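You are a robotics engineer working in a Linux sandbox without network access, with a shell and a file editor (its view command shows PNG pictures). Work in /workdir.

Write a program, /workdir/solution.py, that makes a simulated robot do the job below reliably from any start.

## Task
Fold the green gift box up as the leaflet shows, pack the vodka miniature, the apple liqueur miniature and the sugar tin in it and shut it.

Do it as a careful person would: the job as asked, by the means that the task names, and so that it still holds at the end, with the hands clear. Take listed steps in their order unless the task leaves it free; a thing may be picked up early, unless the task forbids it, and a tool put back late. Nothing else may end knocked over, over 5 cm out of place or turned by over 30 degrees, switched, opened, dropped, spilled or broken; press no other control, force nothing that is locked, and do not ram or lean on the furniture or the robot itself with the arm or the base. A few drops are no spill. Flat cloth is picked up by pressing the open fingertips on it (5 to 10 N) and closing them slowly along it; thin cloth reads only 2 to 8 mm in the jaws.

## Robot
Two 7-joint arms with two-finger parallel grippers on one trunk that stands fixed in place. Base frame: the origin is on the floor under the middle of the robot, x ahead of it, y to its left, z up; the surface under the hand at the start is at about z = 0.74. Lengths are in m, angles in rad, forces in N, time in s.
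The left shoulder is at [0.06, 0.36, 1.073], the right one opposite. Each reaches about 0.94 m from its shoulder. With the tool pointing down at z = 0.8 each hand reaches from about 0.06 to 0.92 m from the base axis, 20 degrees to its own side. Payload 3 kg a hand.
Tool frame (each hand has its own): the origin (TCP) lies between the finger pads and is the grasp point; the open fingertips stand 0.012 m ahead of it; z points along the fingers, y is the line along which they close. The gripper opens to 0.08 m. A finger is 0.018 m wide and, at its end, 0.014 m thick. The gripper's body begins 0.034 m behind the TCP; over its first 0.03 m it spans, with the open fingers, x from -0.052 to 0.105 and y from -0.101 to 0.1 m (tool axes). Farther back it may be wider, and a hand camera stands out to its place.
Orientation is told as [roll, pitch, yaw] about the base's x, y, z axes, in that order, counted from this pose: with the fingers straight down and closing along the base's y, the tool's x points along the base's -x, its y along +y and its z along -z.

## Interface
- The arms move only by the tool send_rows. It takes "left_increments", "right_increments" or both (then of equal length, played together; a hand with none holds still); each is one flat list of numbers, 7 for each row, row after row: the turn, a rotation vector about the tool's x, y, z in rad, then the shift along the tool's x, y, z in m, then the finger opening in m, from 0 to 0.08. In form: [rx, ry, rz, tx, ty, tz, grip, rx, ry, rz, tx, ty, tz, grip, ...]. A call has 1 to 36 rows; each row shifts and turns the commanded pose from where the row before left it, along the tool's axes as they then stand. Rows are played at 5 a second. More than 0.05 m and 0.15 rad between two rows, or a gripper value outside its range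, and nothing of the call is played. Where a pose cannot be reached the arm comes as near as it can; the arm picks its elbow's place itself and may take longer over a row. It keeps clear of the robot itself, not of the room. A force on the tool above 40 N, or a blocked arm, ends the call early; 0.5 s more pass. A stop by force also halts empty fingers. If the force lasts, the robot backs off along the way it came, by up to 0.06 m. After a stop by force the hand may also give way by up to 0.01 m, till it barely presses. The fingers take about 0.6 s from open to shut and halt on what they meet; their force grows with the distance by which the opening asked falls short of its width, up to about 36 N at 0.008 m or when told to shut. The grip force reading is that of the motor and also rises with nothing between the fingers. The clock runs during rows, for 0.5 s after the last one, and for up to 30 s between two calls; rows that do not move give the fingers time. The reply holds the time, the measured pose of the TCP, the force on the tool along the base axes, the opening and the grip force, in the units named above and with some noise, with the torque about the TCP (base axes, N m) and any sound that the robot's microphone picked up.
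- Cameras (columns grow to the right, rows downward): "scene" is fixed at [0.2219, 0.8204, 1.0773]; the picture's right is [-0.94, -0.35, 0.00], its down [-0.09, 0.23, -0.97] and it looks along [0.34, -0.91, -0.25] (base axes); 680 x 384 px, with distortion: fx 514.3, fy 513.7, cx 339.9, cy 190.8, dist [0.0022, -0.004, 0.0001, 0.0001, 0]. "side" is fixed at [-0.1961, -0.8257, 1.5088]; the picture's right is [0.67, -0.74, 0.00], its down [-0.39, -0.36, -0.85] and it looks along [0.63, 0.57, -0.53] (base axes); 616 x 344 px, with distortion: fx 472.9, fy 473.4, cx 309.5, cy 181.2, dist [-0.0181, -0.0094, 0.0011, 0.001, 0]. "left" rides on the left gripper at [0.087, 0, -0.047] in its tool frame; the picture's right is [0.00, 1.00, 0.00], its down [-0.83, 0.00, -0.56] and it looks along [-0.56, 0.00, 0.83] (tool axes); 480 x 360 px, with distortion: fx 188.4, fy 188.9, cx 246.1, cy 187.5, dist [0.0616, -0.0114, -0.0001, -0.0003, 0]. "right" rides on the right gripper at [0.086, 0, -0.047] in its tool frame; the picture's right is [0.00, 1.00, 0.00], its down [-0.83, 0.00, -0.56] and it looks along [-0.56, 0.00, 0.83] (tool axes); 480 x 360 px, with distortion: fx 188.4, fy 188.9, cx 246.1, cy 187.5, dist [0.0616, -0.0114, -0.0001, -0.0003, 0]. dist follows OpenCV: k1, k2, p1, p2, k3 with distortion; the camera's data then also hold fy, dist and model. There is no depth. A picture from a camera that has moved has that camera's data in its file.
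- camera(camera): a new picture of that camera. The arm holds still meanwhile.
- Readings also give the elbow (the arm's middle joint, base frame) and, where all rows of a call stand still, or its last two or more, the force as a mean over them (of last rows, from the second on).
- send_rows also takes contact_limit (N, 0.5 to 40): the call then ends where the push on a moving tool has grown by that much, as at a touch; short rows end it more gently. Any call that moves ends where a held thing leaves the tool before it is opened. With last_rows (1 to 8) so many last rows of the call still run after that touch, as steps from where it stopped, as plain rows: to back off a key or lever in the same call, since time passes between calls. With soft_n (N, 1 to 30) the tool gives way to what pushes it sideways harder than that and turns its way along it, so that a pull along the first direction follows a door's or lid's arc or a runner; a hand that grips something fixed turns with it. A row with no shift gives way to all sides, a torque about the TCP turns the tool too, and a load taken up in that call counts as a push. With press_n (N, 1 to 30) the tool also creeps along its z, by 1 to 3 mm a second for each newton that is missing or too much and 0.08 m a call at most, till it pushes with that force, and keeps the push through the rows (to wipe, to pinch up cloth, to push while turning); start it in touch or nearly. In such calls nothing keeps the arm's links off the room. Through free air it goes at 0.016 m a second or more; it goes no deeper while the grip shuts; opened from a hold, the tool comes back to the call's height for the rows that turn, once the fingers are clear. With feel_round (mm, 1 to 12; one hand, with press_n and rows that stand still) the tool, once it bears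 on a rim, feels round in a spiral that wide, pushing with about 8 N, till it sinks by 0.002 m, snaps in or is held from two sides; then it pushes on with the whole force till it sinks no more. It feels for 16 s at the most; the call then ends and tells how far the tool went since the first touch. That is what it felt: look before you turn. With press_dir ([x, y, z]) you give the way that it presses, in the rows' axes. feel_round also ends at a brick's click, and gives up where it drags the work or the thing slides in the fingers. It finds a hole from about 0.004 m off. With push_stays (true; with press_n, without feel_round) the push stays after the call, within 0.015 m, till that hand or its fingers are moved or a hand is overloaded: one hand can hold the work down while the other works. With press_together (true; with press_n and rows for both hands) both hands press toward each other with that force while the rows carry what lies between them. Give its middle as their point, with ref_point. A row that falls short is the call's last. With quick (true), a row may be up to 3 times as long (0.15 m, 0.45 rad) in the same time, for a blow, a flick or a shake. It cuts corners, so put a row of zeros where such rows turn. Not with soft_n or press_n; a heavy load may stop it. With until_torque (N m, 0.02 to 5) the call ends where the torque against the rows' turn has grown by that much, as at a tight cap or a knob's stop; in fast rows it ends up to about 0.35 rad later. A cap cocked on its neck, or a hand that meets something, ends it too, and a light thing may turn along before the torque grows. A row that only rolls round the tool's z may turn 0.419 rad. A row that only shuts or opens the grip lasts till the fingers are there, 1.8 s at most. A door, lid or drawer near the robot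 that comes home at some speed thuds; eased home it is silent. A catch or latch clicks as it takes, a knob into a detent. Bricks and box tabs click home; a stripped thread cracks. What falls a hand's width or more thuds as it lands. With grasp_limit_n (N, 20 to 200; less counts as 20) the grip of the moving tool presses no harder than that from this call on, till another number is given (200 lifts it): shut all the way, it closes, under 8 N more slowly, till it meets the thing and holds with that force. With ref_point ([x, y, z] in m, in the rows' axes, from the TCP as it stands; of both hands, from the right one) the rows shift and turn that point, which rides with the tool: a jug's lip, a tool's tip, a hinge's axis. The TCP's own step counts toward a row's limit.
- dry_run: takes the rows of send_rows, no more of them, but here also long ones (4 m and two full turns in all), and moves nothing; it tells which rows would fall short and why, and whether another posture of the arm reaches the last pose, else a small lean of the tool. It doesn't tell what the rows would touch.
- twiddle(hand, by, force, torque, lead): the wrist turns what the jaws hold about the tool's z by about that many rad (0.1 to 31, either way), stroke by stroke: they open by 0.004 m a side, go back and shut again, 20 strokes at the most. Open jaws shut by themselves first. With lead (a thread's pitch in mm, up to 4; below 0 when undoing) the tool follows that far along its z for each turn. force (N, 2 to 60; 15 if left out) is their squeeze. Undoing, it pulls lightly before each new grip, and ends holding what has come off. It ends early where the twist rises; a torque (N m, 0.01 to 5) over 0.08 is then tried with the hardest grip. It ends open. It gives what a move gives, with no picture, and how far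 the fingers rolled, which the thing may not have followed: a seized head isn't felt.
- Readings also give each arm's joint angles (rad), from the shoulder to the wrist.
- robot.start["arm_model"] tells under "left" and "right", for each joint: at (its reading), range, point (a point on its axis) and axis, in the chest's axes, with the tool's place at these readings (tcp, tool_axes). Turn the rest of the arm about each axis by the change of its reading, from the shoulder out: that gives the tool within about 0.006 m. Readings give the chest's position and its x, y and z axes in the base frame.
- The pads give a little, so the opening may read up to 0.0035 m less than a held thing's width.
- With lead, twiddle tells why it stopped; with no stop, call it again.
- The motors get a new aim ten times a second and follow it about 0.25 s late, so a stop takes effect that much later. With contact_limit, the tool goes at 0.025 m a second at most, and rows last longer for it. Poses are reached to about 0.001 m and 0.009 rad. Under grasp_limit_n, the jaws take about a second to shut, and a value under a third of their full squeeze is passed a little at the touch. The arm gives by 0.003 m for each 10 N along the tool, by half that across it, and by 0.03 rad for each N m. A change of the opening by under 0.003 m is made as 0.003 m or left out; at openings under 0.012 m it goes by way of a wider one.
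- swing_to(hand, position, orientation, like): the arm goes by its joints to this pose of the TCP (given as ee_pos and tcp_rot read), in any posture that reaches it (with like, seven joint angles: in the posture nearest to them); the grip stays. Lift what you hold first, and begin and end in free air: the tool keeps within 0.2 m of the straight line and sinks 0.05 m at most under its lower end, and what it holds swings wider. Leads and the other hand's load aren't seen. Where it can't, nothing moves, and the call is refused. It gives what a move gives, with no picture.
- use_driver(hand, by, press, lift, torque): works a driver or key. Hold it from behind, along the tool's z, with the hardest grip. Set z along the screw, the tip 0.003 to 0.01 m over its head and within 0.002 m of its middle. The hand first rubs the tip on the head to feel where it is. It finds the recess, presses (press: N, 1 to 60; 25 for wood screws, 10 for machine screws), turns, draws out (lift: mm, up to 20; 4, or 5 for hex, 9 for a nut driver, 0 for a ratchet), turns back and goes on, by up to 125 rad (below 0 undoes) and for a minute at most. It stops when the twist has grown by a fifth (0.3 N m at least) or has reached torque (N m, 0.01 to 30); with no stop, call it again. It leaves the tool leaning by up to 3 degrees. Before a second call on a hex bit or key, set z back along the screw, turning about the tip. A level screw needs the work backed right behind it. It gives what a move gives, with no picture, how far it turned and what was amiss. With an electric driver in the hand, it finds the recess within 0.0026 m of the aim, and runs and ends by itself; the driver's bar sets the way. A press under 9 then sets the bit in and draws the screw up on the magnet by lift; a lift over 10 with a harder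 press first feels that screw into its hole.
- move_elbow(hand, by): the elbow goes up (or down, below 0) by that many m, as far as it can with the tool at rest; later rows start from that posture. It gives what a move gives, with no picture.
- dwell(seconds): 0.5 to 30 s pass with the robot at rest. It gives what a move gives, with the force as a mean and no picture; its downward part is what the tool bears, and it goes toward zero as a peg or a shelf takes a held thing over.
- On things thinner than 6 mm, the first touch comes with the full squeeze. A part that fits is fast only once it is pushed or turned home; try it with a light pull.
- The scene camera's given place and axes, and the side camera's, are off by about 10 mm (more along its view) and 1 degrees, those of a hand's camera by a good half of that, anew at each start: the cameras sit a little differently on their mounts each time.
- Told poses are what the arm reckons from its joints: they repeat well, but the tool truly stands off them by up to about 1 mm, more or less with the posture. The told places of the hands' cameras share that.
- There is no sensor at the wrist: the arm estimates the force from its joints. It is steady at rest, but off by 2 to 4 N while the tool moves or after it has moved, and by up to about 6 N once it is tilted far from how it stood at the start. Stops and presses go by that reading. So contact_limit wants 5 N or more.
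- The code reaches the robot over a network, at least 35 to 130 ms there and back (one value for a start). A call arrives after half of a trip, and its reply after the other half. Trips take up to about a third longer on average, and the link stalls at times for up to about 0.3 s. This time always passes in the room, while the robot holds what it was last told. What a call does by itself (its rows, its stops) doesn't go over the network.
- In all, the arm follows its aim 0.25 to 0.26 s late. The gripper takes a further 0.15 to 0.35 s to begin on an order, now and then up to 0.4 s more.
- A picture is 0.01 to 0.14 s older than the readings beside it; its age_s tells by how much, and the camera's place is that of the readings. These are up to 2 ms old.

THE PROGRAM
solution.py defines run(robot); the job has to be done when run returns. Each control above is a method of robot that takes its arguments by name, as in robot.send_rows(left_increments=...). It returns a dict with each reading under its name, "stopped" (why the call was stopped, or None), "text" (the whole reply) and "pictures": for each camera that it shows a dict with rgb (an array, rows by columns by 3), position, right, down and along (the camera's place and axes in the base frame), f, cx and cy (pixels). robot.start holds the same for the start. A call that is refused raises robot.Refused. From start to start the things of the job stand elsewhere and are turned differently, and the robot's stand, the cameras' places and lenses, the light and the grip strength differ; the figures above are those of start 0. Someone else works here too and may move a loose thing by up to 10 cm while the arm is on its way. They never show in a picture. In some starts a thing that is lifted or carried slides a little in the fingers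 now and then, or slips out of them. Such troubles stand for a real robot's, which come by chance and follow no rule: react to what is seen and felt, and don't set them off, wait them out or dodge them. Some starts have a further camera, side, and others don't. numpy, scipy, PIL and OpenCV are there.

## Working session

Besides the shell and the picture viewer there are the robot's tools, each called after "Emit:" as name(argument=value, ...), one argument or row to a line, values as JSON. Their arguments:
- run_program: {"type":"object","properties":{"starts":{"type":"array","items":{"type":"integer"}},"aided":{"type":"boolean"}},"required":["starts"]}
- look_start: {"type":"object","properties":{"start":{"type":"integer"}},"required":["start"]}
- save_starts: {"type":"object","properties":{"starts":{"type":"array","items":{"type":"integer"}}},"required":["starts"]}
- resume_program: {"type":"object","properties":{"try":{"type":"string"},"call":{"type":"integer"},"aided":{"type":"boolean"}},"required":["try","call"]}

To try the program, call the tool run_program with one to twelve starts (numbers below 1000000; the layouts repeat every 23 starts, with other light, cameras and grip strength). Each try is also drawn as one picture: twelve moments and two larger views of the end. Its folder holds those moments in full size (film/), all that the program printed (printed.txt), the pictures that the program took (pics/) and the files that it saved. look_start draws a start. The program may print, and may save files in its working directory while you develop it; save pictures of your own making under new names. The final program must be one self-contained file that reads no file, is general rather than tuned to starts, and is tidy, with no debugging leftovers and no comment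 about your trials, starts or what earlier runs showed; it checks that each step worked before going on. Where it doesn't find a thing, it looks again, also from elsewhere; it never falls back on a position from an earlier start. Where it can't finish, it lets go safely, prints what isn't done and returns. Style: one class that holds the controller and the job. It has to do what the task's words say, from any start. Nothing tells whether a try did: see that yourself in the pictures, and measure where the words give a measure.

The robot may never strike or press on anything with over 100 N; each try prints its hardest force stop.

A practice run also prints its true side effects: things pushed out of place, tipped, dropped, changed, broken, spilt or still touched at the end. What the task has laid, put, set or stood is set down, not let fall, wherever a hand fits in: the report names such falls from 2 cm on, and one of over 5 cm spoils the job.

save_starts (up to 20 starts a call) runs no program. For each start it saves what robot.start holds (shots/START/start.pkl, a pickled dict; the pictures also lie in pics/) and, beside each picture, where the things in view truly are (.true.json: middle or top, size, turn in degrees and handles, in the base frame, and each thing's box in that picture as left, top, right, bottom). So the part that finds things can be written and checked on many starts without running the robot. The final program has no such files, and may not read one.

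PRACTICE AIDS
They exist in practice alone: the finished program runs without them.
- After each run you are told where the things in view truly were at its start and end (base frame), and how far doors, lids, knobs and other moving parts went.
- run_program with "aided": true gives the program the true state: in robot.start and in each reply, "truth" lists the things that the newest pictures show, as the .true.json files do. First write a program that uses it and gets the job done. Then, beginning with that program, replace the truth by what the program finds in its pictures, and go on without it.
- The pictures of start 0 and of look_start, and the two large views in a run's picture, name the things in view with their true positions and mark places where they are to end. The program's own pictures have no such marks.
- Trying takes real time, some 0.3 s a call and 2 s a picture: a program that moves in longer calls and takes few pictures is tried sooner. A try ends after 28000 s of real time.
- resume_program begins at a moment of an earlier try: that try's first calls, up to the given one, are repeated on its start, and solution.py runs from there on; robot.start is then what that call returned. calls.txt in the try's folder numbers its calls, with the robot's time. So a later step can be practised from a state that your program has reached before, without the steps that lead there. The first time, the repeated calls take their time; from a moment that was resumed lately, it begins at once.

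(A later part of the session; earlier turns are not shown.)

Emit:
run_program(
  starts=[211,200,201,202,203,204],
)

```text
start 211: the program ran to its end; ended at 865 s after 415 calls; force stops 0; side effects: none; picture: runs/076_start211/film.png
truly, at the start (base frame, m): green gift box middle [0.407, 0.105, 0.741], turned -87.0 degrees; vodka miniature middle [0.429, -0.182, 0.75], turned -177.0 degrees; green gift box inside top [0.411, 0.105, 0.743], turned -87.0 degrees; apple liqueur miniature middle [0.607, -0.109, 0.75], turned -50.0 degrees; sugar tin middle [0.519, 0.509, 0.749], turned 130.0 degrees; green gift box right back ear middle [0.505, -0.018, 0.741], turned to 0.0 degrees (shut 90.0, open 0.0); green gift box right wall top middle [0.416, -0.065, 0.741], turned to 0.0 degrees (shut 90.0, open 0.0); green gift box right inner wall middle [0.418, -0.099, 0.741], turned to 0.0 degrees (shut 90.0, open 0.0); green gift box right outer wall middle [0.414, -0.03, 0.741], turned to 0.0 degrees (shut 90.0, open 0.0); green gift box right lid wing middle [0.598, -0.001, 0.741], turned to 0.0 degrees (shut 90.0, open 0.0); green gift box right front ear middle [0.322, -0.027, 0.741], turned to -0.0 degrees (shut 90.0, open 0.0); green gift box back wall middle [0.5, 0.11, 0.741], turned to -0.0 degrees (shut 90.0, open 0.0); green gift box lid middle [0.591, 0.114, 0.741], turned to -0.0 degrees (shut 90.0, open 0.0); green gift box left back ear middle [0.492, 0.237, 0.741], turned to 0.0 degrees (shut 90.0, open 0.0); green gift box left lid wing middle [0.586, 0.23, 0.741], turned to 0.0 degrees (shut 90.0, open 0.0); green gift box left inner wall middle [0.397, 0.309, 0.741], turned to 0.0 degrees (shut 90.0, open 0.0)
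truly, at the end (base frame, m): green gift box middle [0.459, 0.139, 0.741], turned -91.0 degrees; vodka miniature middle [0.461, 0.189, 0.753], turned 90.0 degrees; green gift box inside top [0.463, 0.139, 0.743], turned -91.0 degrees; apple liqueur miniature middle [0.461, 0.089, 0.753], turned -91.0 degrees; sugar tin middle [0.458, 0.138, 0.752], turned 130.0 degrees; green gift box left wall top middle [0.46, 0.24, 0.805], turned to 81.7 degrees (shut 90.0, open 0.0); green gift box left outer wall middle [0.46, 0.243, 0.773], turned to 89.6 degrees (shut 90.0, open 0.0); green gift box left lid wing middle [0.46, 0.232, 0.779], turned to 89.2 degrees (shut 90.0, open 0.0); green gift box left inner wall middle [0.46, 0.236, 0.774], turned to 97.6 degrees (shut 90.0, open 0.0); green gift box left front ear middle [0.426, 0.24, 0.772], turned to 89.5 degrees (shut 90.0, open 0.0); green gift box left back ear middle [0.493, 0.239, 0.771], turned to 89.6 degrees (shut 90.0, open 0.0); green gift box lid middle [0.459, 0.139, 0.802], turned to 91.0 degrees (shut 90.0, open 0.0); green gift box right wall top middle [0.458, 0.039, 0.805], turned to 81.7 degrees (shut 90.0, open 0.0); green gift box tuck flap middle [0.4, 0.14, 0.772], turned to 88.6 degrees (shut 90.0, open 0.0); green gift box front wall middle [0.397, 0.14, 0.773], turned to 89.2 degrees (shut 90.0, open 0.0); green gift box back wall middle [0.52, 0.139, 0.773], turned to 91.2 degrees (shut 90.0, open 0.0)
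truly, parts that move: green gift box right back ear turns from 90 (shut) to 0 (open) degrees: 0 at the start, 0 to 146.1 on the way, 89.5 at the end; green gift box right wall top turns from 90 (shut) to 0 (open) degrees: 0 at the start, -1.7 to 98.3 on the way, 81.7 at the end; green gift box right inner wall turns from 90 (shut) to 0 (open) degrees: 0 at the start, -1.2 to 112.1 on the way, 97.6 at the end; green gift box right outer wall turns from 90 (shut) to 0 (open) degrees: 0 at the start, -7.5 to 90.4 on the way, 89.6 at the end; green gift box right lid wing turns from 90 (shut) to 0 (open) degrees: 0 at the start, 0 to 152.7 on the way, 90.2 at the end; green gift box right front ear turns from 90 (shut) to 0 (open) degrees: -0 at the start, -27.8 to 147 on the way, 89.5 at the end; green gift box back wall turns from 90 (shut) to 0 (open) degrees: -0 at the start, -0.1 to 91.2 on the way, 91.2 at the end; green gift box lid turns from 90 (shut) to 0 (open) degrees: -0 at the start, -5 to 91 on the way, 91 at the end
The box is folded, packed and shut.

start 200: the program ran to its end; ended at 893 s after 410 calls; force stops 0; side effects: none; picture: runs/076_start200/film.png
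truly, at the start (base frame, m): green gift box middle [0.479, 0.112, 0.741], turned -75.0 degrees; vodka miniature middle [0.741, -0.074, 0.75], turned -29.0 degrees; green gift box inside top [0.482, 0.113, 0.743], turned -75.0 degrees; apple liqueur miniature middle [0.506, -0.212, 0.75], turned -107.0 degrees; sugar tin middle [0.622, 0.403, 0.749], turned 28.0 degrees; green gift box right inner wall middle [0.531, -0.085, 0.741], turned to 0.0 degrees (shut 90.0, open 0.0); green gift box right wall top middle [0.522, -0.052, 0.741], turned to 0.0 degrees (shut 90.0, open 0.0); green gift box left inner wall middle [0.426, 0.309, 0.741], turned to 0.0 degrees (shut 90.0, open 0.0); green gift box left back ear middle [0.535, 0.259, 0.741], turned to 0.0 degrees (shut 90.0, open 0.0); green gift box left wall top middle [0.435, 0.276, 0.741], turned to 0.0 degrees (shut 90.0, open 0.0); green gift box left outer wall middle [0.444, 0.243, 0.741], turned to 0.0 degrees (shut 90.0, open 0.0); green gift box right outer wall middle [0.513, -0.018, 0.741], turned to 0.0 degrees (shut 90.0, open 0.0); green gift box left lid wing middle [0.628, 0.271, 0.741], turned to 0.0 degrees (shut 90.0, open 0.0); green gift box right front ear middle [0.422, -0.035, 0.741], turned to -0.0 degrees (shut 90.0, open 0.0); green gift box right back ear middle [0.6, 0.012, 0.741], turned to 0.0 degrees (shut 90.0, open 0.0); green gift box left front ear middle [0.357, 0.212, 0.741], turned to -0.0 degrees (shut 90.0, open 0.0)
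truly, at the end (base frame, m): green gift box middle [0.476, 0.101, 0.741], turned -89.0 degrees; vodka miniature middle [0.475, 0.15, 0.753], turned -88.0 degrees; green gift box inside top [0.48, 0.101, 0.743], turned -89.0 degrees; apple liqueur miniature middle [0.477, 0.052, 0.753], turned -90.0 degrees; sugar tin middle [0.475, 0.099, 0.752], turned 29.0 degrees; green gift box left wall top middle [0.475, 0.201, 0.805], turned to 80.9 degrees (shut 90.0, open 0.0); green gift box left outer wall middle [0.474, 0.204, 0.773], turned to 89.6 degrees (shut 90.0, open 0.0); green gift box left inner wall middle [0.475, 0.197, 0.775], turned to 98.3 degrees (shut 90.0, open 0.0); green gift box left lid wing middle [0.475, 0.193, 0.779], turned to 90.2 degrees (shut 90.0, open 0.0); green gift box left front ear middle [0.44, 0.2, 0.772], turned to 89.5 degrees (shut 90.0, open 0.0); green gift box left back ear middle [0.508, 0.201, 0.771], turned to 89.6 degrees (shut 90.0, open 0.0); green gift box lid middle [0.477, 0.101, 0.802], turned to 91.1 degrees (shut 90.0, open 0.0); green gift box right wall top middle [0.478, 0.0, 0.805], turned to 80.8 degrees (shut 90.0, open 0.0); green gift box tuck flap middle [0.418, 0.1, 0.772], turned to 88.5 degrees (shut 90.0, open 0.0); green gift box front wall middle [0.415, 0.099, 0.773], turned to 89.2 degrees (shut 90.0, open 0.0); green gift box back wall middle [0.537, 0.102, 0.773], turned to 91.2 degrees (shut 90.0, open 0.0)
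truly, parts that move: green gift box right inner wall turns from 90 (shut) to 0 (open) degrees: 0 at the start, -1.2 to 111.7 on the way, 98.5 at the end; green gift box right wall top turns from 90 (shut) to 0 (open) degrees: 0 at the start, -1.7 to 99.3 on the way, 80.8 at the end; green gift box left inner wall turns from 90 (shut) to 0 (open) degrees: 0 at the start, -1 to 112.4 on the way, 98.3 at the end; green gift box left back ear turns from 90 (shut) to 0 (open) degrees: 0 at the start, 0 to 146.1 on the way, 89.6 at the end; green gift box left wall top turns from 90 (shut) to 0 (open) degrees: 0 at the start, -1.6 to 99.2 on the way, 80.9 at the end; green gift box left outer wall turns from 90 (shut) to 0 (open) degrees: 0 at the start, -7.1 to 90.4 on the way, 89.6 at the end; green gift box right outer wall turns from 90 (shut) to 0 (open) degrees: 0 at the start, -7.8 to 90.4 on the way, 89.6 at the end; green gift box left lid wing turns from 90 (shut) to 0 (open) degrees: 0 at the start, 0 to 152.4 on the way, 90.2 at the end
The box is folded, packed and shut.

start 201: the program ran to its end; ended at 1079 s after 506 calls; force stops 2, the hardest at 48 N; side effects: none; picture: runs/076_start201/film.png
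truly, at the start (base frame, m): green gift box middle [0.382, 0.106, 0.741], turned -65.0 degrees; vodka miniature middle [0.371, -0.211, 0.75], turned -124.0 degrees; green gift box inside top [0.386, 0.107, 0.743], turned -65.0 degrees; apple liqueur miniature middle [0.575, -0.121, 0.75], turned -34.0 degrees; sugar tin middle [0.7, 0.385, 0.749], turned 151.0 degrees; green gift box left lid wing middle [0.5, 0.289, 0.741], turned to 0.0 degrees (shut 90.0, open 0.0); green gift box tuck flap middle [0.628, 0.222, 0.741], turned to -0.0 degrees (shut 90.0, open 0.0); green gift box lid middle [0.549, 0.185, 0.741], turned to -0.0 degrees (shut 90.0, open 0.0); green gift box left back ear middle [0.41, 0.26, 0.741], turned to 0.0 degrees (shut 90.0, open 0.0); green gift box back wall middle [0.466, 0.146, 0.741], turned to -0.0 degrees (shut 90.0, open 0.0); green gift box right inner wall middle [0.47, -0.079, 0.741], turned to 0.0 degrees (shut 90.0, open 0.0); green gift box right lid wing middle [0.599, 0.081, 0.741], turned to 0.0 degrees (shut 90.0, open 0.0); green gift box right wall top middle [0.455, -0.048, 0.741], turned to 0.0 degrees (shut 90.0, open 0.0); green gift box right back ear middle [0.52, 0.03, 0.741], turned to 0.0 degrees (shut 90.0, open 0.0); green gift box right outer wall middle [0.44, -0.016, 0.741], turned to 0.0 degrees (shut 90.0, open 0.0); green gift box left outer wall middle [0.324, 0.228, 0.741], turned to 0.0 degrees (shut 90.0, open 0.0)
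truly, at the end (base frame, m): green gift box middle [0.441, 0.102, 0.741], turned -86.0 degrees; vodka miniature middle [0.439, 0.152, 0.753], turned -84.0 degrees; green gift box inside top [0.445, 0.102, 0.743], turned -86.0 degrees; apple liqueur miniature middle [0.446, 0.053, 0.753], turned -87.0 degrees; sugar tin middle [0.442, 0.101, 0.752], turned 173.0 degrees; green gift box left wall top middle [0.434, 0.202, 0.805], turned to 81.7 degrees (shut 90.0, open 0.0); green gift box left outer wall middle [0.434, 0.205, 0.773], turned to 89.6 degrees (shut 90.0, open 0.0); green gift box left lid wing middle [0.435, 0.194, 0.779], turned to 89.1 degrees (shut 90.0, open 0.0); green gift box left inner wall middle [0.434, 0.198, 0.774], turned to 97.5 degrees (shut 90.0, open 0.0); green gift box left front ear middle [0.4, 0.199, 0.772], turned to 89.5 degrees (shut 90.0, open 0.0); green gift box left back ear middle [0.468, 0.204, 0.771], turned to 89.6 degrees (shut 90.0, open 0.0); green gift box lid middle [0.441, 0.102, 0.802], turned to 91.0 degrees (shut 90.0, open 0.0); green gift box right wall top middle [0.447, 0.002, 0.805], turned to 80.8 degrees (shut 90.0, open 0.0); green gift box tuck flap middle [0.382, 0.098, 0.772], turned to 88.6 degrees (shut 90.0, open 0.0); green gift box front wall middle [0.379, 0.098, 0.773], turned to 89.2 degrees (shut 90.0, open 0.0); green gift box back wall middle [0.501, 0.106, 0.773], turned to 91.2 degrees (shut 90.0, open 0.0)
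truly, parts that move: green gift box left lid wing turns from 90 (shut) to 0 (open) degrees: 0 at the start, 0 to 150.2 on the way, 89.1 at the end; green gift box tuck flap turns from 90 (shut) to 0 (open) degrees: -0 at the start, -1.3 to 110.8 on the way, 88.6 at the end; green gift box lid turns from 90 (shut) to 0 (open) degrees: -0 at the start, -5.3 to 91.1 on the way, 91 at the end; green gift box left back ear turns from 90 (shut) to 0 (open) degrees: 0 at the start, 0 to 146.9 on the way, 89.6 at the end; green gift box back wall turns from 90 (shut) to 0 (open) degrees: -0 at the start, -0.5 to 91.2 on the way, 91.2 at the end; green gift box right inner wall turns from 90 (shut) to 0 (open) degrees: 0 at the start, -1.2 to 116.2 on the way, 98.5 at the end; green gift box right lid wing turns from 90 (shut) to 0 (open) degrees: 0 at the start, 0 to 152.1 on the way, 89.9 at the end; green gift box right wall top turns from 90 (shut) to 0 (open) degrees: 0 at the start, -1.8 to 98.8 on the way, 80.8 at the end
Could not fold the right ears in: stopped in row 7 (left hand): the held thing left the tool; the commanded pose is now the measured one
Could not fold the right ears in: stopped in row 13 (right hand): the force on the tool passed its limit at 43 N (the readings are from after the stop); the commanded pose is now the measured one
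Could not fold the left ears in: stopped in row 10 (left hand): the force on the tool passed its limit at 48 N (the readings are from after the stop); the commanded pose is now the measured one
The box is folded, packed and shut.

start 202: the program ran to its end; ended at 865 s after 409 calls; force stops 0; side effects: none; picture: runs/076_start202/film.png
truly, at the start (base frame, m): green gift box middle [0.527, 0.011, 0.741], turned -107.0 degrees; vodka miniature middle [0.395, -0.251, 0.75], turned 137.0 degrees; green gift box inside top [0.531, 0.009, 0.743], turned -107.0 degrees; apple liqueur miniature middle [0.617, -0.219, 0.75], turned -60.0 degrees; sugar tin middle [0.645, 0.323, 0.749], turned -124.0 degrees; green gift box left inner wall middle [0.587, 0.206, 0.741], turned to 0.0 degrees (shut 90.0, open 0.0); green gift box left wall top middle [0.577, 0.173, 0.741], turned to 0.0 degrees (shut 90.0, open 0.0); green gift box left outer wall middle [0.567, 0.14, 0.741], turned to 0.0 degrees (shut 90.0, open 0.0); green gift box left front ear middle [0.477, 0.159, 0.741], turned to -0.0 degrees (shut 90.0, open 0.0); green gift box left back ear middle [0.652, 0.105, 0.741], turned to 0.0 degrees (shut 90.0, open 0.0); green gift box right back ear middle [0.577, -0.138, 0.741], turned to 0.0 degrees (shut 90.0, open 0.0); green gift box right inner wall middle [0.467, -0.185, 0.741], turned to 0.0 degrees (shut 90.0, open 0.0); green gift box left lid wing middle [0.738, 0.066, 0.741], turned to 0.0 degrees (shut 90.0, open 0.0); green gift box right wall top middle [0.477, -0.152, 0.741], turned to 0.0 degrees (shut 90.0, open 0.0); green gift box right lid wing middle [0.67, -0.154, 0.741], turned to 0.0 degrees (shut 90.0, open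 0.0); green gift box right outer wall middle [0.487, -0.119, 0.741], turned to 0.0 degrees (shut 90.0, open 0.0)
truly, at the end (base frame, m): green gift box middle [0.509, 0.059, 0.741], turned -88.0 degrees; vodka miniature middle [0.507, 0.107, 0.753], turned 92.0 degrees; green gift box inside top [0.513, 0.059, 0.743], turned -88.0 degrees; apple liqueur miniature middle [0.511, 0.011, 0.753], turned -87.0 degrees; sugar tin middle [0.509, 0.059, 0.752], turned -122.0 degrees; green gift box left wall top middle [0.505, 0.159, 0.805], turned to 82.2 degrees (shut 90.0, open 0.0); green gift box left outer wall middle [0.505, 0.163, 0.773], turned to 89.6 degrees (shut 90.0, open 0.0); green gift box left lid wing middle [0.506, 0.151, 0.779], turned to 89.5 degrees (shut 90.0, open 0.0); green gift box left inner wall middle [0.505, 0.156, 0.774], turned to 97.1 degrees (shut 90.0, open 0.0); green gift box left front ear middle [0.471, 0.158, 0.772], turned to 89.5 degrees (shut 90.0, open 0.0); green gift box left back ear middle [0.538, 0.16, 0.771], turned to 89.6 degrees (shut 90.0, open 0.0); green gift box right wall top middle [0.512, -0.041, 0.805], turned to 81.9 degrees (shut 90.0, open 0.0); green gift box lid middle [0.509, 0.059, 0.802], turned to 91.1 degrees (shut 90.0, open 0.0); green gift box front wall middle [0.447, 0.057, 0.773], turned to 89.2 degrees (shut 90.0, open 0.0); green gift box back wall middle [0.569, 0.061, 0.773], turned to 91.1 degrees (shut 90.0, open 0.0); green gift box right outer wall middle [0.512, -0.044, 0.773], turned to 89.6 degrees (shut 90.0, open 0.0)
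truly, parts that move: green gift box left inner wall turns from 90 (shut) to 0 (open) degrees: 0 at the start, -1 to 112 on the way, 97.1 at the end; green gift box left wall top turns from 90 (shut) to 0 (open) degrees: 0 at the start, -1.6 to 99.3 on the way, 82.2 at the end; green gift box left outer wall turns from 90 (shut) to 0 (open) degrees: 0 at the start, -7 to 90.4 on the way, 89.6 at the end; green gift box left front ear turns from 90 (shut) to 0 (open) degrees: -0 at the start, -27.8 to 146.4 on the way, 89.5 at the end; green gift box left back ear turns from 90 (shut) to 0 (open) degrees: 0 at the start, 0 to 145.8 on the way, 89.6 at the end; green gift box right back ear turns from 90 (shut) to 0 (open) degrees: 0 at the start, 0 to 144.8 on the way, 89.5 at the end; green gift box right inner wall turns from 90 (shut) to 0 (open) degrees: 0 at the start, -1.1 to 110.7 on the way, 97.3 at the end; green gift box left lid wing turns from 90 (shut) to 0 (open) degrees: 0 at the start, 0 to 151.4 on the way, 89.5 at the end
The box is folded, packed and shut.

start 203: the program ran to its end; ended at 1018 s after 499 calls; force stops 0; side effects: none; picture: runs/076_start203/film.png
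truly, at the start (base frame, m): green gift box middle [0.466, 0.109, 0.741], turned -51.0 degrees; vodka miniature middle [0.515, -0.16, 0.75], turned -29.0 degrees; green gift box inside top [0.469, 0.111, 0.743], turned -51.0 degrees; apple liqueur miniature middle [0.651, -0.108, 0.75], turned 41.0 degrees; sugar tin middle [0.596, 0.414, 0.749], turned -49.0 degrees; green gift box left back ear middle [0.457, 0.265, 0.741], turned to 0.0 degrees (shut 90.0, open 0.0); green gift box left lid wing middle [0.537, 0.315, 0.741], turned to 0.0 degrees (shut 90.0, open 0.0); green gift box right inner wall middle [0.594, -0.05, 0.741], turned to 0.0 degrees (shut 90.0, open 0.0); green gift box back wall middle [0.538, 0.167, 0.741], turned to -0.0 degrees (shut 90.0, open 0.0); green gift box lid middle [0.609, 0.225, 0.741], turned to -0.0 degrees (shut 90.0, open 0.0); green gift box right wall top middle [0.573, -0.023, 0.741], turned to 0.0 degrees (shut 90.0, open 0.0); green gift box left outer wall middle [0.381, 0.213, 0.741], turned to 0.0 degrees (shut 90.0, open 0.0); green gift box left wall top middle [0.359, 0.24, 0.741], turned to 0.0 degrees (shut 90.0, open 0.0); green gift box right outer wall middle [0.551, 0.004, 0.741], turned to 0.0 degrees (shut 90.0, open 0.0); green gift box left inner wall middle [0.337, 0.267, 0.741], turned to 0.0 degrees (shut 90.0, open 0.0); green gift box tuck flap middle [0.677, 0.28, 0.741], turned to -0.0 degrees (shut 90.0, open 0.0)
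truly, at the end (base frame, m): green gift box middle [0.463, 0.139, 0.741], turned -90.0 degrees; vodka miniature middle [0.464, 0.188, 0.753], turned 90.0 degrees; green gift box inside top [0.467, 0.139, 0.743], turned -90.0 degrees; apple liqueur miniature middle [0.463, 0.09, 0.753], turned 90.0 degrees; sugar tin middle [0.463, 0.136, 0.752], turned -48.0 degrees; green gift box left wall top middle [0.463, 0.239, 0.805], turned to 80.9 degrees (shut 90.0, open 0.0); green gift box left outer wall middle [0.463, 0.242, 0.773], turned to 89.6 degrees (shut 90.0, open 0.0); green gift box left lid wing middle [0.463, 0.231, 0.779], turned to 89.3 degrees (shut 90.0, open 0.0); green gift box left inner wall middle [0.463, 0.235, 0.775], turned to 98.3 degrees (shut 90.0, open 0.0); green gift box left front ear middle [0.428, 0.239, 0.772], turned to 89.5 degrees (shut 90.0, open 0.0); green gift box left back ear middle [0.496, 0.239, 0.771], turned to 89.6 degrees (shut 90.0, open 0.0); green gift box right wall top middle [0.463, 0.038, 0.805], turned to 82.2 degrees (shut 90.0, open 0.0); green gift box lid middle [0.463, 0.139, 0.802], turned to 91.1 degrees (shut 90.0, open 0.0); green gift box tuck flap middle [0.404, 0.138, 0.772], turned to 88.5 degrees (shut 90.0, open 0.0); green gift box front wall middle [0.401, 0.138, 0.773], turned to 89.2 degrees (shut 90.0, open 0.0); green gift box back wall middle [0.524, 0.139, 0.773], turned to 91.1 degrees (shut 90.0, open 0.0)
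truly, parts that move: green gift box left back ear turns from 90 (shut) to 0 (open) degrees: 0 at the start, 0 to 144 on the way, 89.6 at the end; green gift box left lid wing turns from 90 (shut) to 0 (open) degrees: 0 at the start, 0 to 151.2 on the way, 89.3 at the end; green gift box right inner wall turns from 90 (shut) to 0 (open) degrees: 0 at the start, -1.1 to 116.9 on the way, 97.1 at the end; green gift box back wall turns from 90 (shut) to 0 (open) degrees: -0 at the start, -0.1 to 91.2 on the way, 91.1 at the end; green gift box lid turns from 90 (shut) to 0 (open) degrees: -0 at the start, -4.9 to 91.1 on the way, 91.1 at the end; green gift box right wall top turns from 90 (shut) to 0 (open) degrees: 0 at the start, -1.7 to 99.2 on the way, 82.2 at the end; green gift box left outer wall turns from 90 (shut) to 0 (open) degrees: 0 at the start, -6.5 to 90.4 on the way, 89.6 at the end; green gift box left wall top turns from 90 (shut) to 0 (open) degrees: 0 at the start, -1.3 to 98.4 on the way, 80.9 at the end
Could not raise the front wall: the front wall did not come up
Could not pack the vodka miniature: stopped in row 20 (right hand): the held thing left the tool; the commanded pose is now the measured one
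The box is folded, packed and shut.

start 204: the program ran to its end; ended at 988 s after 488 calls; force stops 0; side effects: none; picture: runs/076_start204/film.png
truly, at the start (base frame, m): green gift box middle [0.554, -0.059, 0.741], turned 70.0 degrees; vodka miniature middle [0.599, -0.337, 0.75], turned -93.0 degrees; green gift box inside top [0.55, -0.057, 0.743], turned 70.0 degrees; apple liqueur miniature middle [0.338, -0.18, 0.75], turned -97.0 degrees; sugar tin middle [0.75, 0.105, 0.749], turned 44.0 degrees; green gift box right back ear middle [0.511, 0.092, 0.741], turned to 0.0 degrees (shut 90.0, open 0.0); green gift box right lid wing middle [0.418, 0.113, 0.741], turned to 0.0 degrees (shut 90.0, open 0.0); green gift box back wall middle [0.466, -0.027, 0.741], turned to -0.0 degrees (shut 90.0, open 0.0); green gift box lid middle [0.38, 0.004, 0.741], turned to -0.0 degrees (shut 90.0, open 0.0); green gift box left inner wall middle [0.484, -0.251, 0.741], turned to 0.0 degrees (shut 90.0, open 0.0); green gift box right outer wall middle [0.599, 0.068, 0.741], turned to 0.0 degrees (shut 90.0, open 0.0); green gift box right wall top middle [0.611, 0.101, 0.741], turned to 0.0 degrees (shut 90.0, open 0.0); green gift box left wall top middle [0.496, -0.218, 0.741], turned to 0.0 degrees (shut 90.0, open 0.0); green gift box left front ear middle [0.596, -0.21, 0.741], turned to -0.0 degrees (shut 90.0, open 0.0); green gift box right inner wall middle [0.623, 0.133, 0.741], turned to 0.0 degrees (shut 90.0, open 0.0); green gift box left outer wall middle [0.508, -0.186, 0.741], turned to 0.0 degrees (shut 90.0, open 0.0)
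truly, at the end (base frame, m): green gift box middle [0.492, 0.038, 0.741], turned -82.0 degrees; vodka miniature middle [0.486, 0.086, 0.753], turned -84.0 degrees; green gift box inside top [0.496, 0.038, 0.743], turned -82.0 degrees; apple liqueur miniature middle [0.498, -0.01, 0.753], turned -82.0 degrees; sugar tin middle [0.492, 0.037, 0.752], turned 52.0 degrees; green gift box left wall top middle [0.478, 0.137, 0.805], turned to 80.0 degrees (shut 90.0, open 0.0); green gift box left outer wall middle [0.478, 0.14, 0.773], turned to 89.6 degrees (shut 90.0, open 0.0); green gift box left inner wall middle [0.479, 0.133, 0.775], turned to 99.3 degrees (shut 90.0, open 0.0); green gift box left lid wing middle [0.48, 0.128, 0.779], turned to 90.9 degrees (shut 90.0, open 0.0); green gift box left front ear middle [0.444, 0.132, 0.772], turned to 89.5 degrees (shut 90.0, open 0.0); green gift box left back ear middle [0.512, 0.141, 0.771], turned to 89.6 degrees (shut 90.0, open 0.0); green gift box lid middle [0.492, 0.038, 0.802], turned to 91.1 degrees (shut 90.0, open 0.0); green gift box right wall top middle [0.505, -0.062, 0.805], turned to 82.8 degrees (shut 90.0, open 0.0); green gift box tuck flap middle [0.433, 0.03, 0.772], turned to 88.5 degrees (shut 90.0, open 0.0); green gift box front wall middle [0.43, 0.029, 0.773], turned to 89.2 degrees (shut 90.0, open 0.0); green gift box back wall middle [0.552, 0.046, 0.773], turned to 91.1 degrees (shut 90.0, open 0.0)
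truly, parts that move: green gift box right back ear turns from 90 (shut) to 0 (open) degrees: 0 at the start, 0 to 145 on the way, 89.5 at the end; green gift box right lid wing turns from 90 (shut) to 0 (open) degrees: 0 at the start, 0 to 150.6 on the way, 89.1 at the end; green gift box back wall turns from 90 (shut) to 0 (open) degrees: -0 at the start, -0.1 to 91.2 on the way, 91.1 at the end; green gift box lid turns from 90 (shut) to 0 (open) degrees: -0 at the start, -5.1 to 91.1 on the way, 91.1 at the end; green gift box left inner wall turns from 90 (shut) to 0 (open) degrees: 0 at the start, -1 to 119.1 on the way, 99.3 at the end; green gift box right outer wall turns from 90 (shut) to 0 (open) degrees: 0 at the start, -7 to 90.4 on the way, 89.6 at the end; green gift box right wall top turns from 90 (shut) to 0 (open) degrees: 0 at the start, -1.6 to 99.5 on the way, 82.8 at the end; green gift box left wall top turns from 90 (shut) to 0 (open) degrees: 0 at the start, -1.6 to 99.2 on the way, 80 at the end
The box is folded, packed and shut.
```

View /workdir/runs/076_start201/film.png

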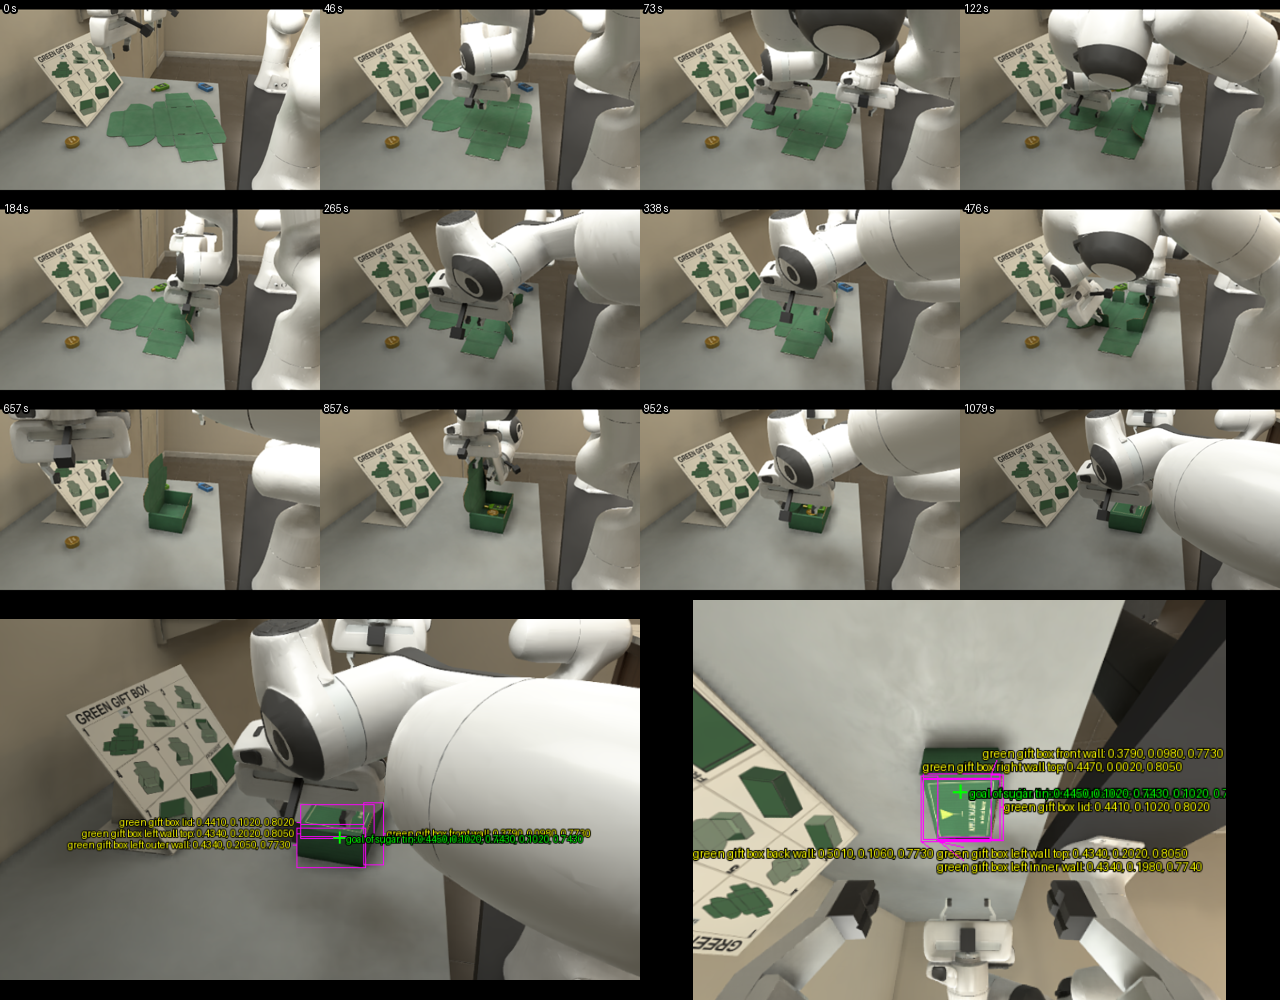

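```bash
cd /workdir; cp solution.py dev/solution_076.py; cp dev/main.py dev/main_v7.py; cp dev/vis.py dev/vis_v7.py; ls runs/076_start201 runs/076_start201/film; ls runs/076_start201/pics | wc -l; sed -n 1,140p runs/076_start201/calls.txt | cut -c1-160
```

```text
runs/076_start201:
calls.txt
film
film.png
pics
printed.txt
solution.py

runs/076_start201/film:
00_0s.png
01_46s.png
02_73s.png
03_122s.png
04_184s.png
05_265s.png
06_338s.png
07_476s.png
08_657s.png
09_857s.png
10_952s.png
11_1079s.png
288
1 1.8 s send_rows
2 6.1 s swing_to
3 8.0 s send_rows
4 12.3 s swing_to
5 12.5 s camera
6 12.6 s camera
7 14.4 s swing_to
8 16.1 s swing_to
9 16.2 s camera
10 16.3 s camera
11 22.0 s send_rows
12 22.1 s camera
13 22.2 s camera
14 26.9 s send_rows
15 27.1 s camera
16 27.2 s camera
17 29.6 s send_rows
18 29.8 s camera
19 29.9 s camera
20 38.0 s send_rows
21 39.5 s send_rows
22 42.9 s send_rows
23 45.5 s send_rows
24 45.7 s camera
25 45.8 s camera
26 48.3 s send_rows
27 49.8 s send_rows
28 51.8 s send_rows
29 54.3 s send_rows
30 54.4 s camera
31 54.6 s camera
32 57.9 s send_rows
33 59.3 s swing_to
34 61.8 s send_rows
35 65.0 s send_rows
36 66.2 s swing_to
37 68.9 s send_rows
38 69.0 s camera
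39 69.1 s camera
40 73.1 s send_rows
41 73.2 s camera
42 73.4 s camera
43 76.1 s send_rows
44 78.5 s send_rows
45 80.6 s send_rows
46 87.4 s send_rows
47 92.1 s dwell
48 94.1 s send_rows
49 98.6 s send_rows
50 98.7 s camera
51 98.8 s camera
52 103.3 s send_rows
53 105.0 s send_rows
54 111.0 s send_rows
55 121.7 s dwell
56 124.7 s send_rows
57 128.9 s send_rows
58 129.1 s camera
59 129.2 s camera
60 134.3 s send_rows
61 136.0 s send_rows
62 142.2 s send_rows
63 152.8 s dwell
64 156.1 s send_rows
65 160.2 s send_rows
66 160.3 s camera
67 160.5 s camera
68 165.4 s send_rows
69 166.2 s swing_to
70 168.7 s send_rows
71 171.1 s send_rows
72 172.0 s swing_to
73 174.5 s send_rows
74 174.6 s camera
75 174.8 s camera
76 178.3 s send_rows
77 181.4 s send_rows
78 181.5 s camera
79 181.8 s camera
80 184.2 s send_rows
81 185.4 s send_rows
82 185.5 s camera
83 185.7 s camera
84 187.7 s send_rows
85 190.1 s send_rows
86 191.4 s send_rows
87 193.8 s send_rows
88 197.5 s send_rows
89 198.8 s swing_to
90 201.2 s send_rows
91 203.6 s send_rows
92 204.9 s swing_to
93 207.4 s send_rows
94 207.5 s camera
95 207.6 s camera
96 211.4 s send_rows
97 214.5 s send_rows
98 214.6 s camera
99 214.7 s camera
100 217.1 s send_rows
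101 218.4 s send_rows
102 218.5 s camera
103 218.6 s camera
104 221.4 s send_rows
105 224.0 s send_rows
106 226.7 s send_rows
107 230.5 s send_rows
108 238.2 s dwell
109 242.2 s send_rows
110 242.3 s camera
111 242.5 s camera
112 246.1 s send_rows
113 247.1 s send_rows
114 249.6 s send_rows
115 250.8 s send_rows
116 253.5 s send_rows
117 257.2 s send_rows
118 258.6 s swing_to
119 260.0 s swing_to
120 264.6 s swing_to
121 267.1 s send_rows
122 270.1 s send_rows
123 271.1 s swing_to
124 273.5 s send_rows
125 273.7 s camera
126 273.8 s camera
127 277.6 s send_rows
128 280.6 s send_rows
129 280.8 s camera
130 280.9 s camera
131 283.3 s send_rows
132 284.5 s send_rows
133 284.7 s camera
134 284.8 s camera
135 288.2 s send_rows
136 292.8 s send_rows
137 300.5 s dwell
138 304.4 s send_rows
139 304.5 s camera
140 304.6 s camera
```

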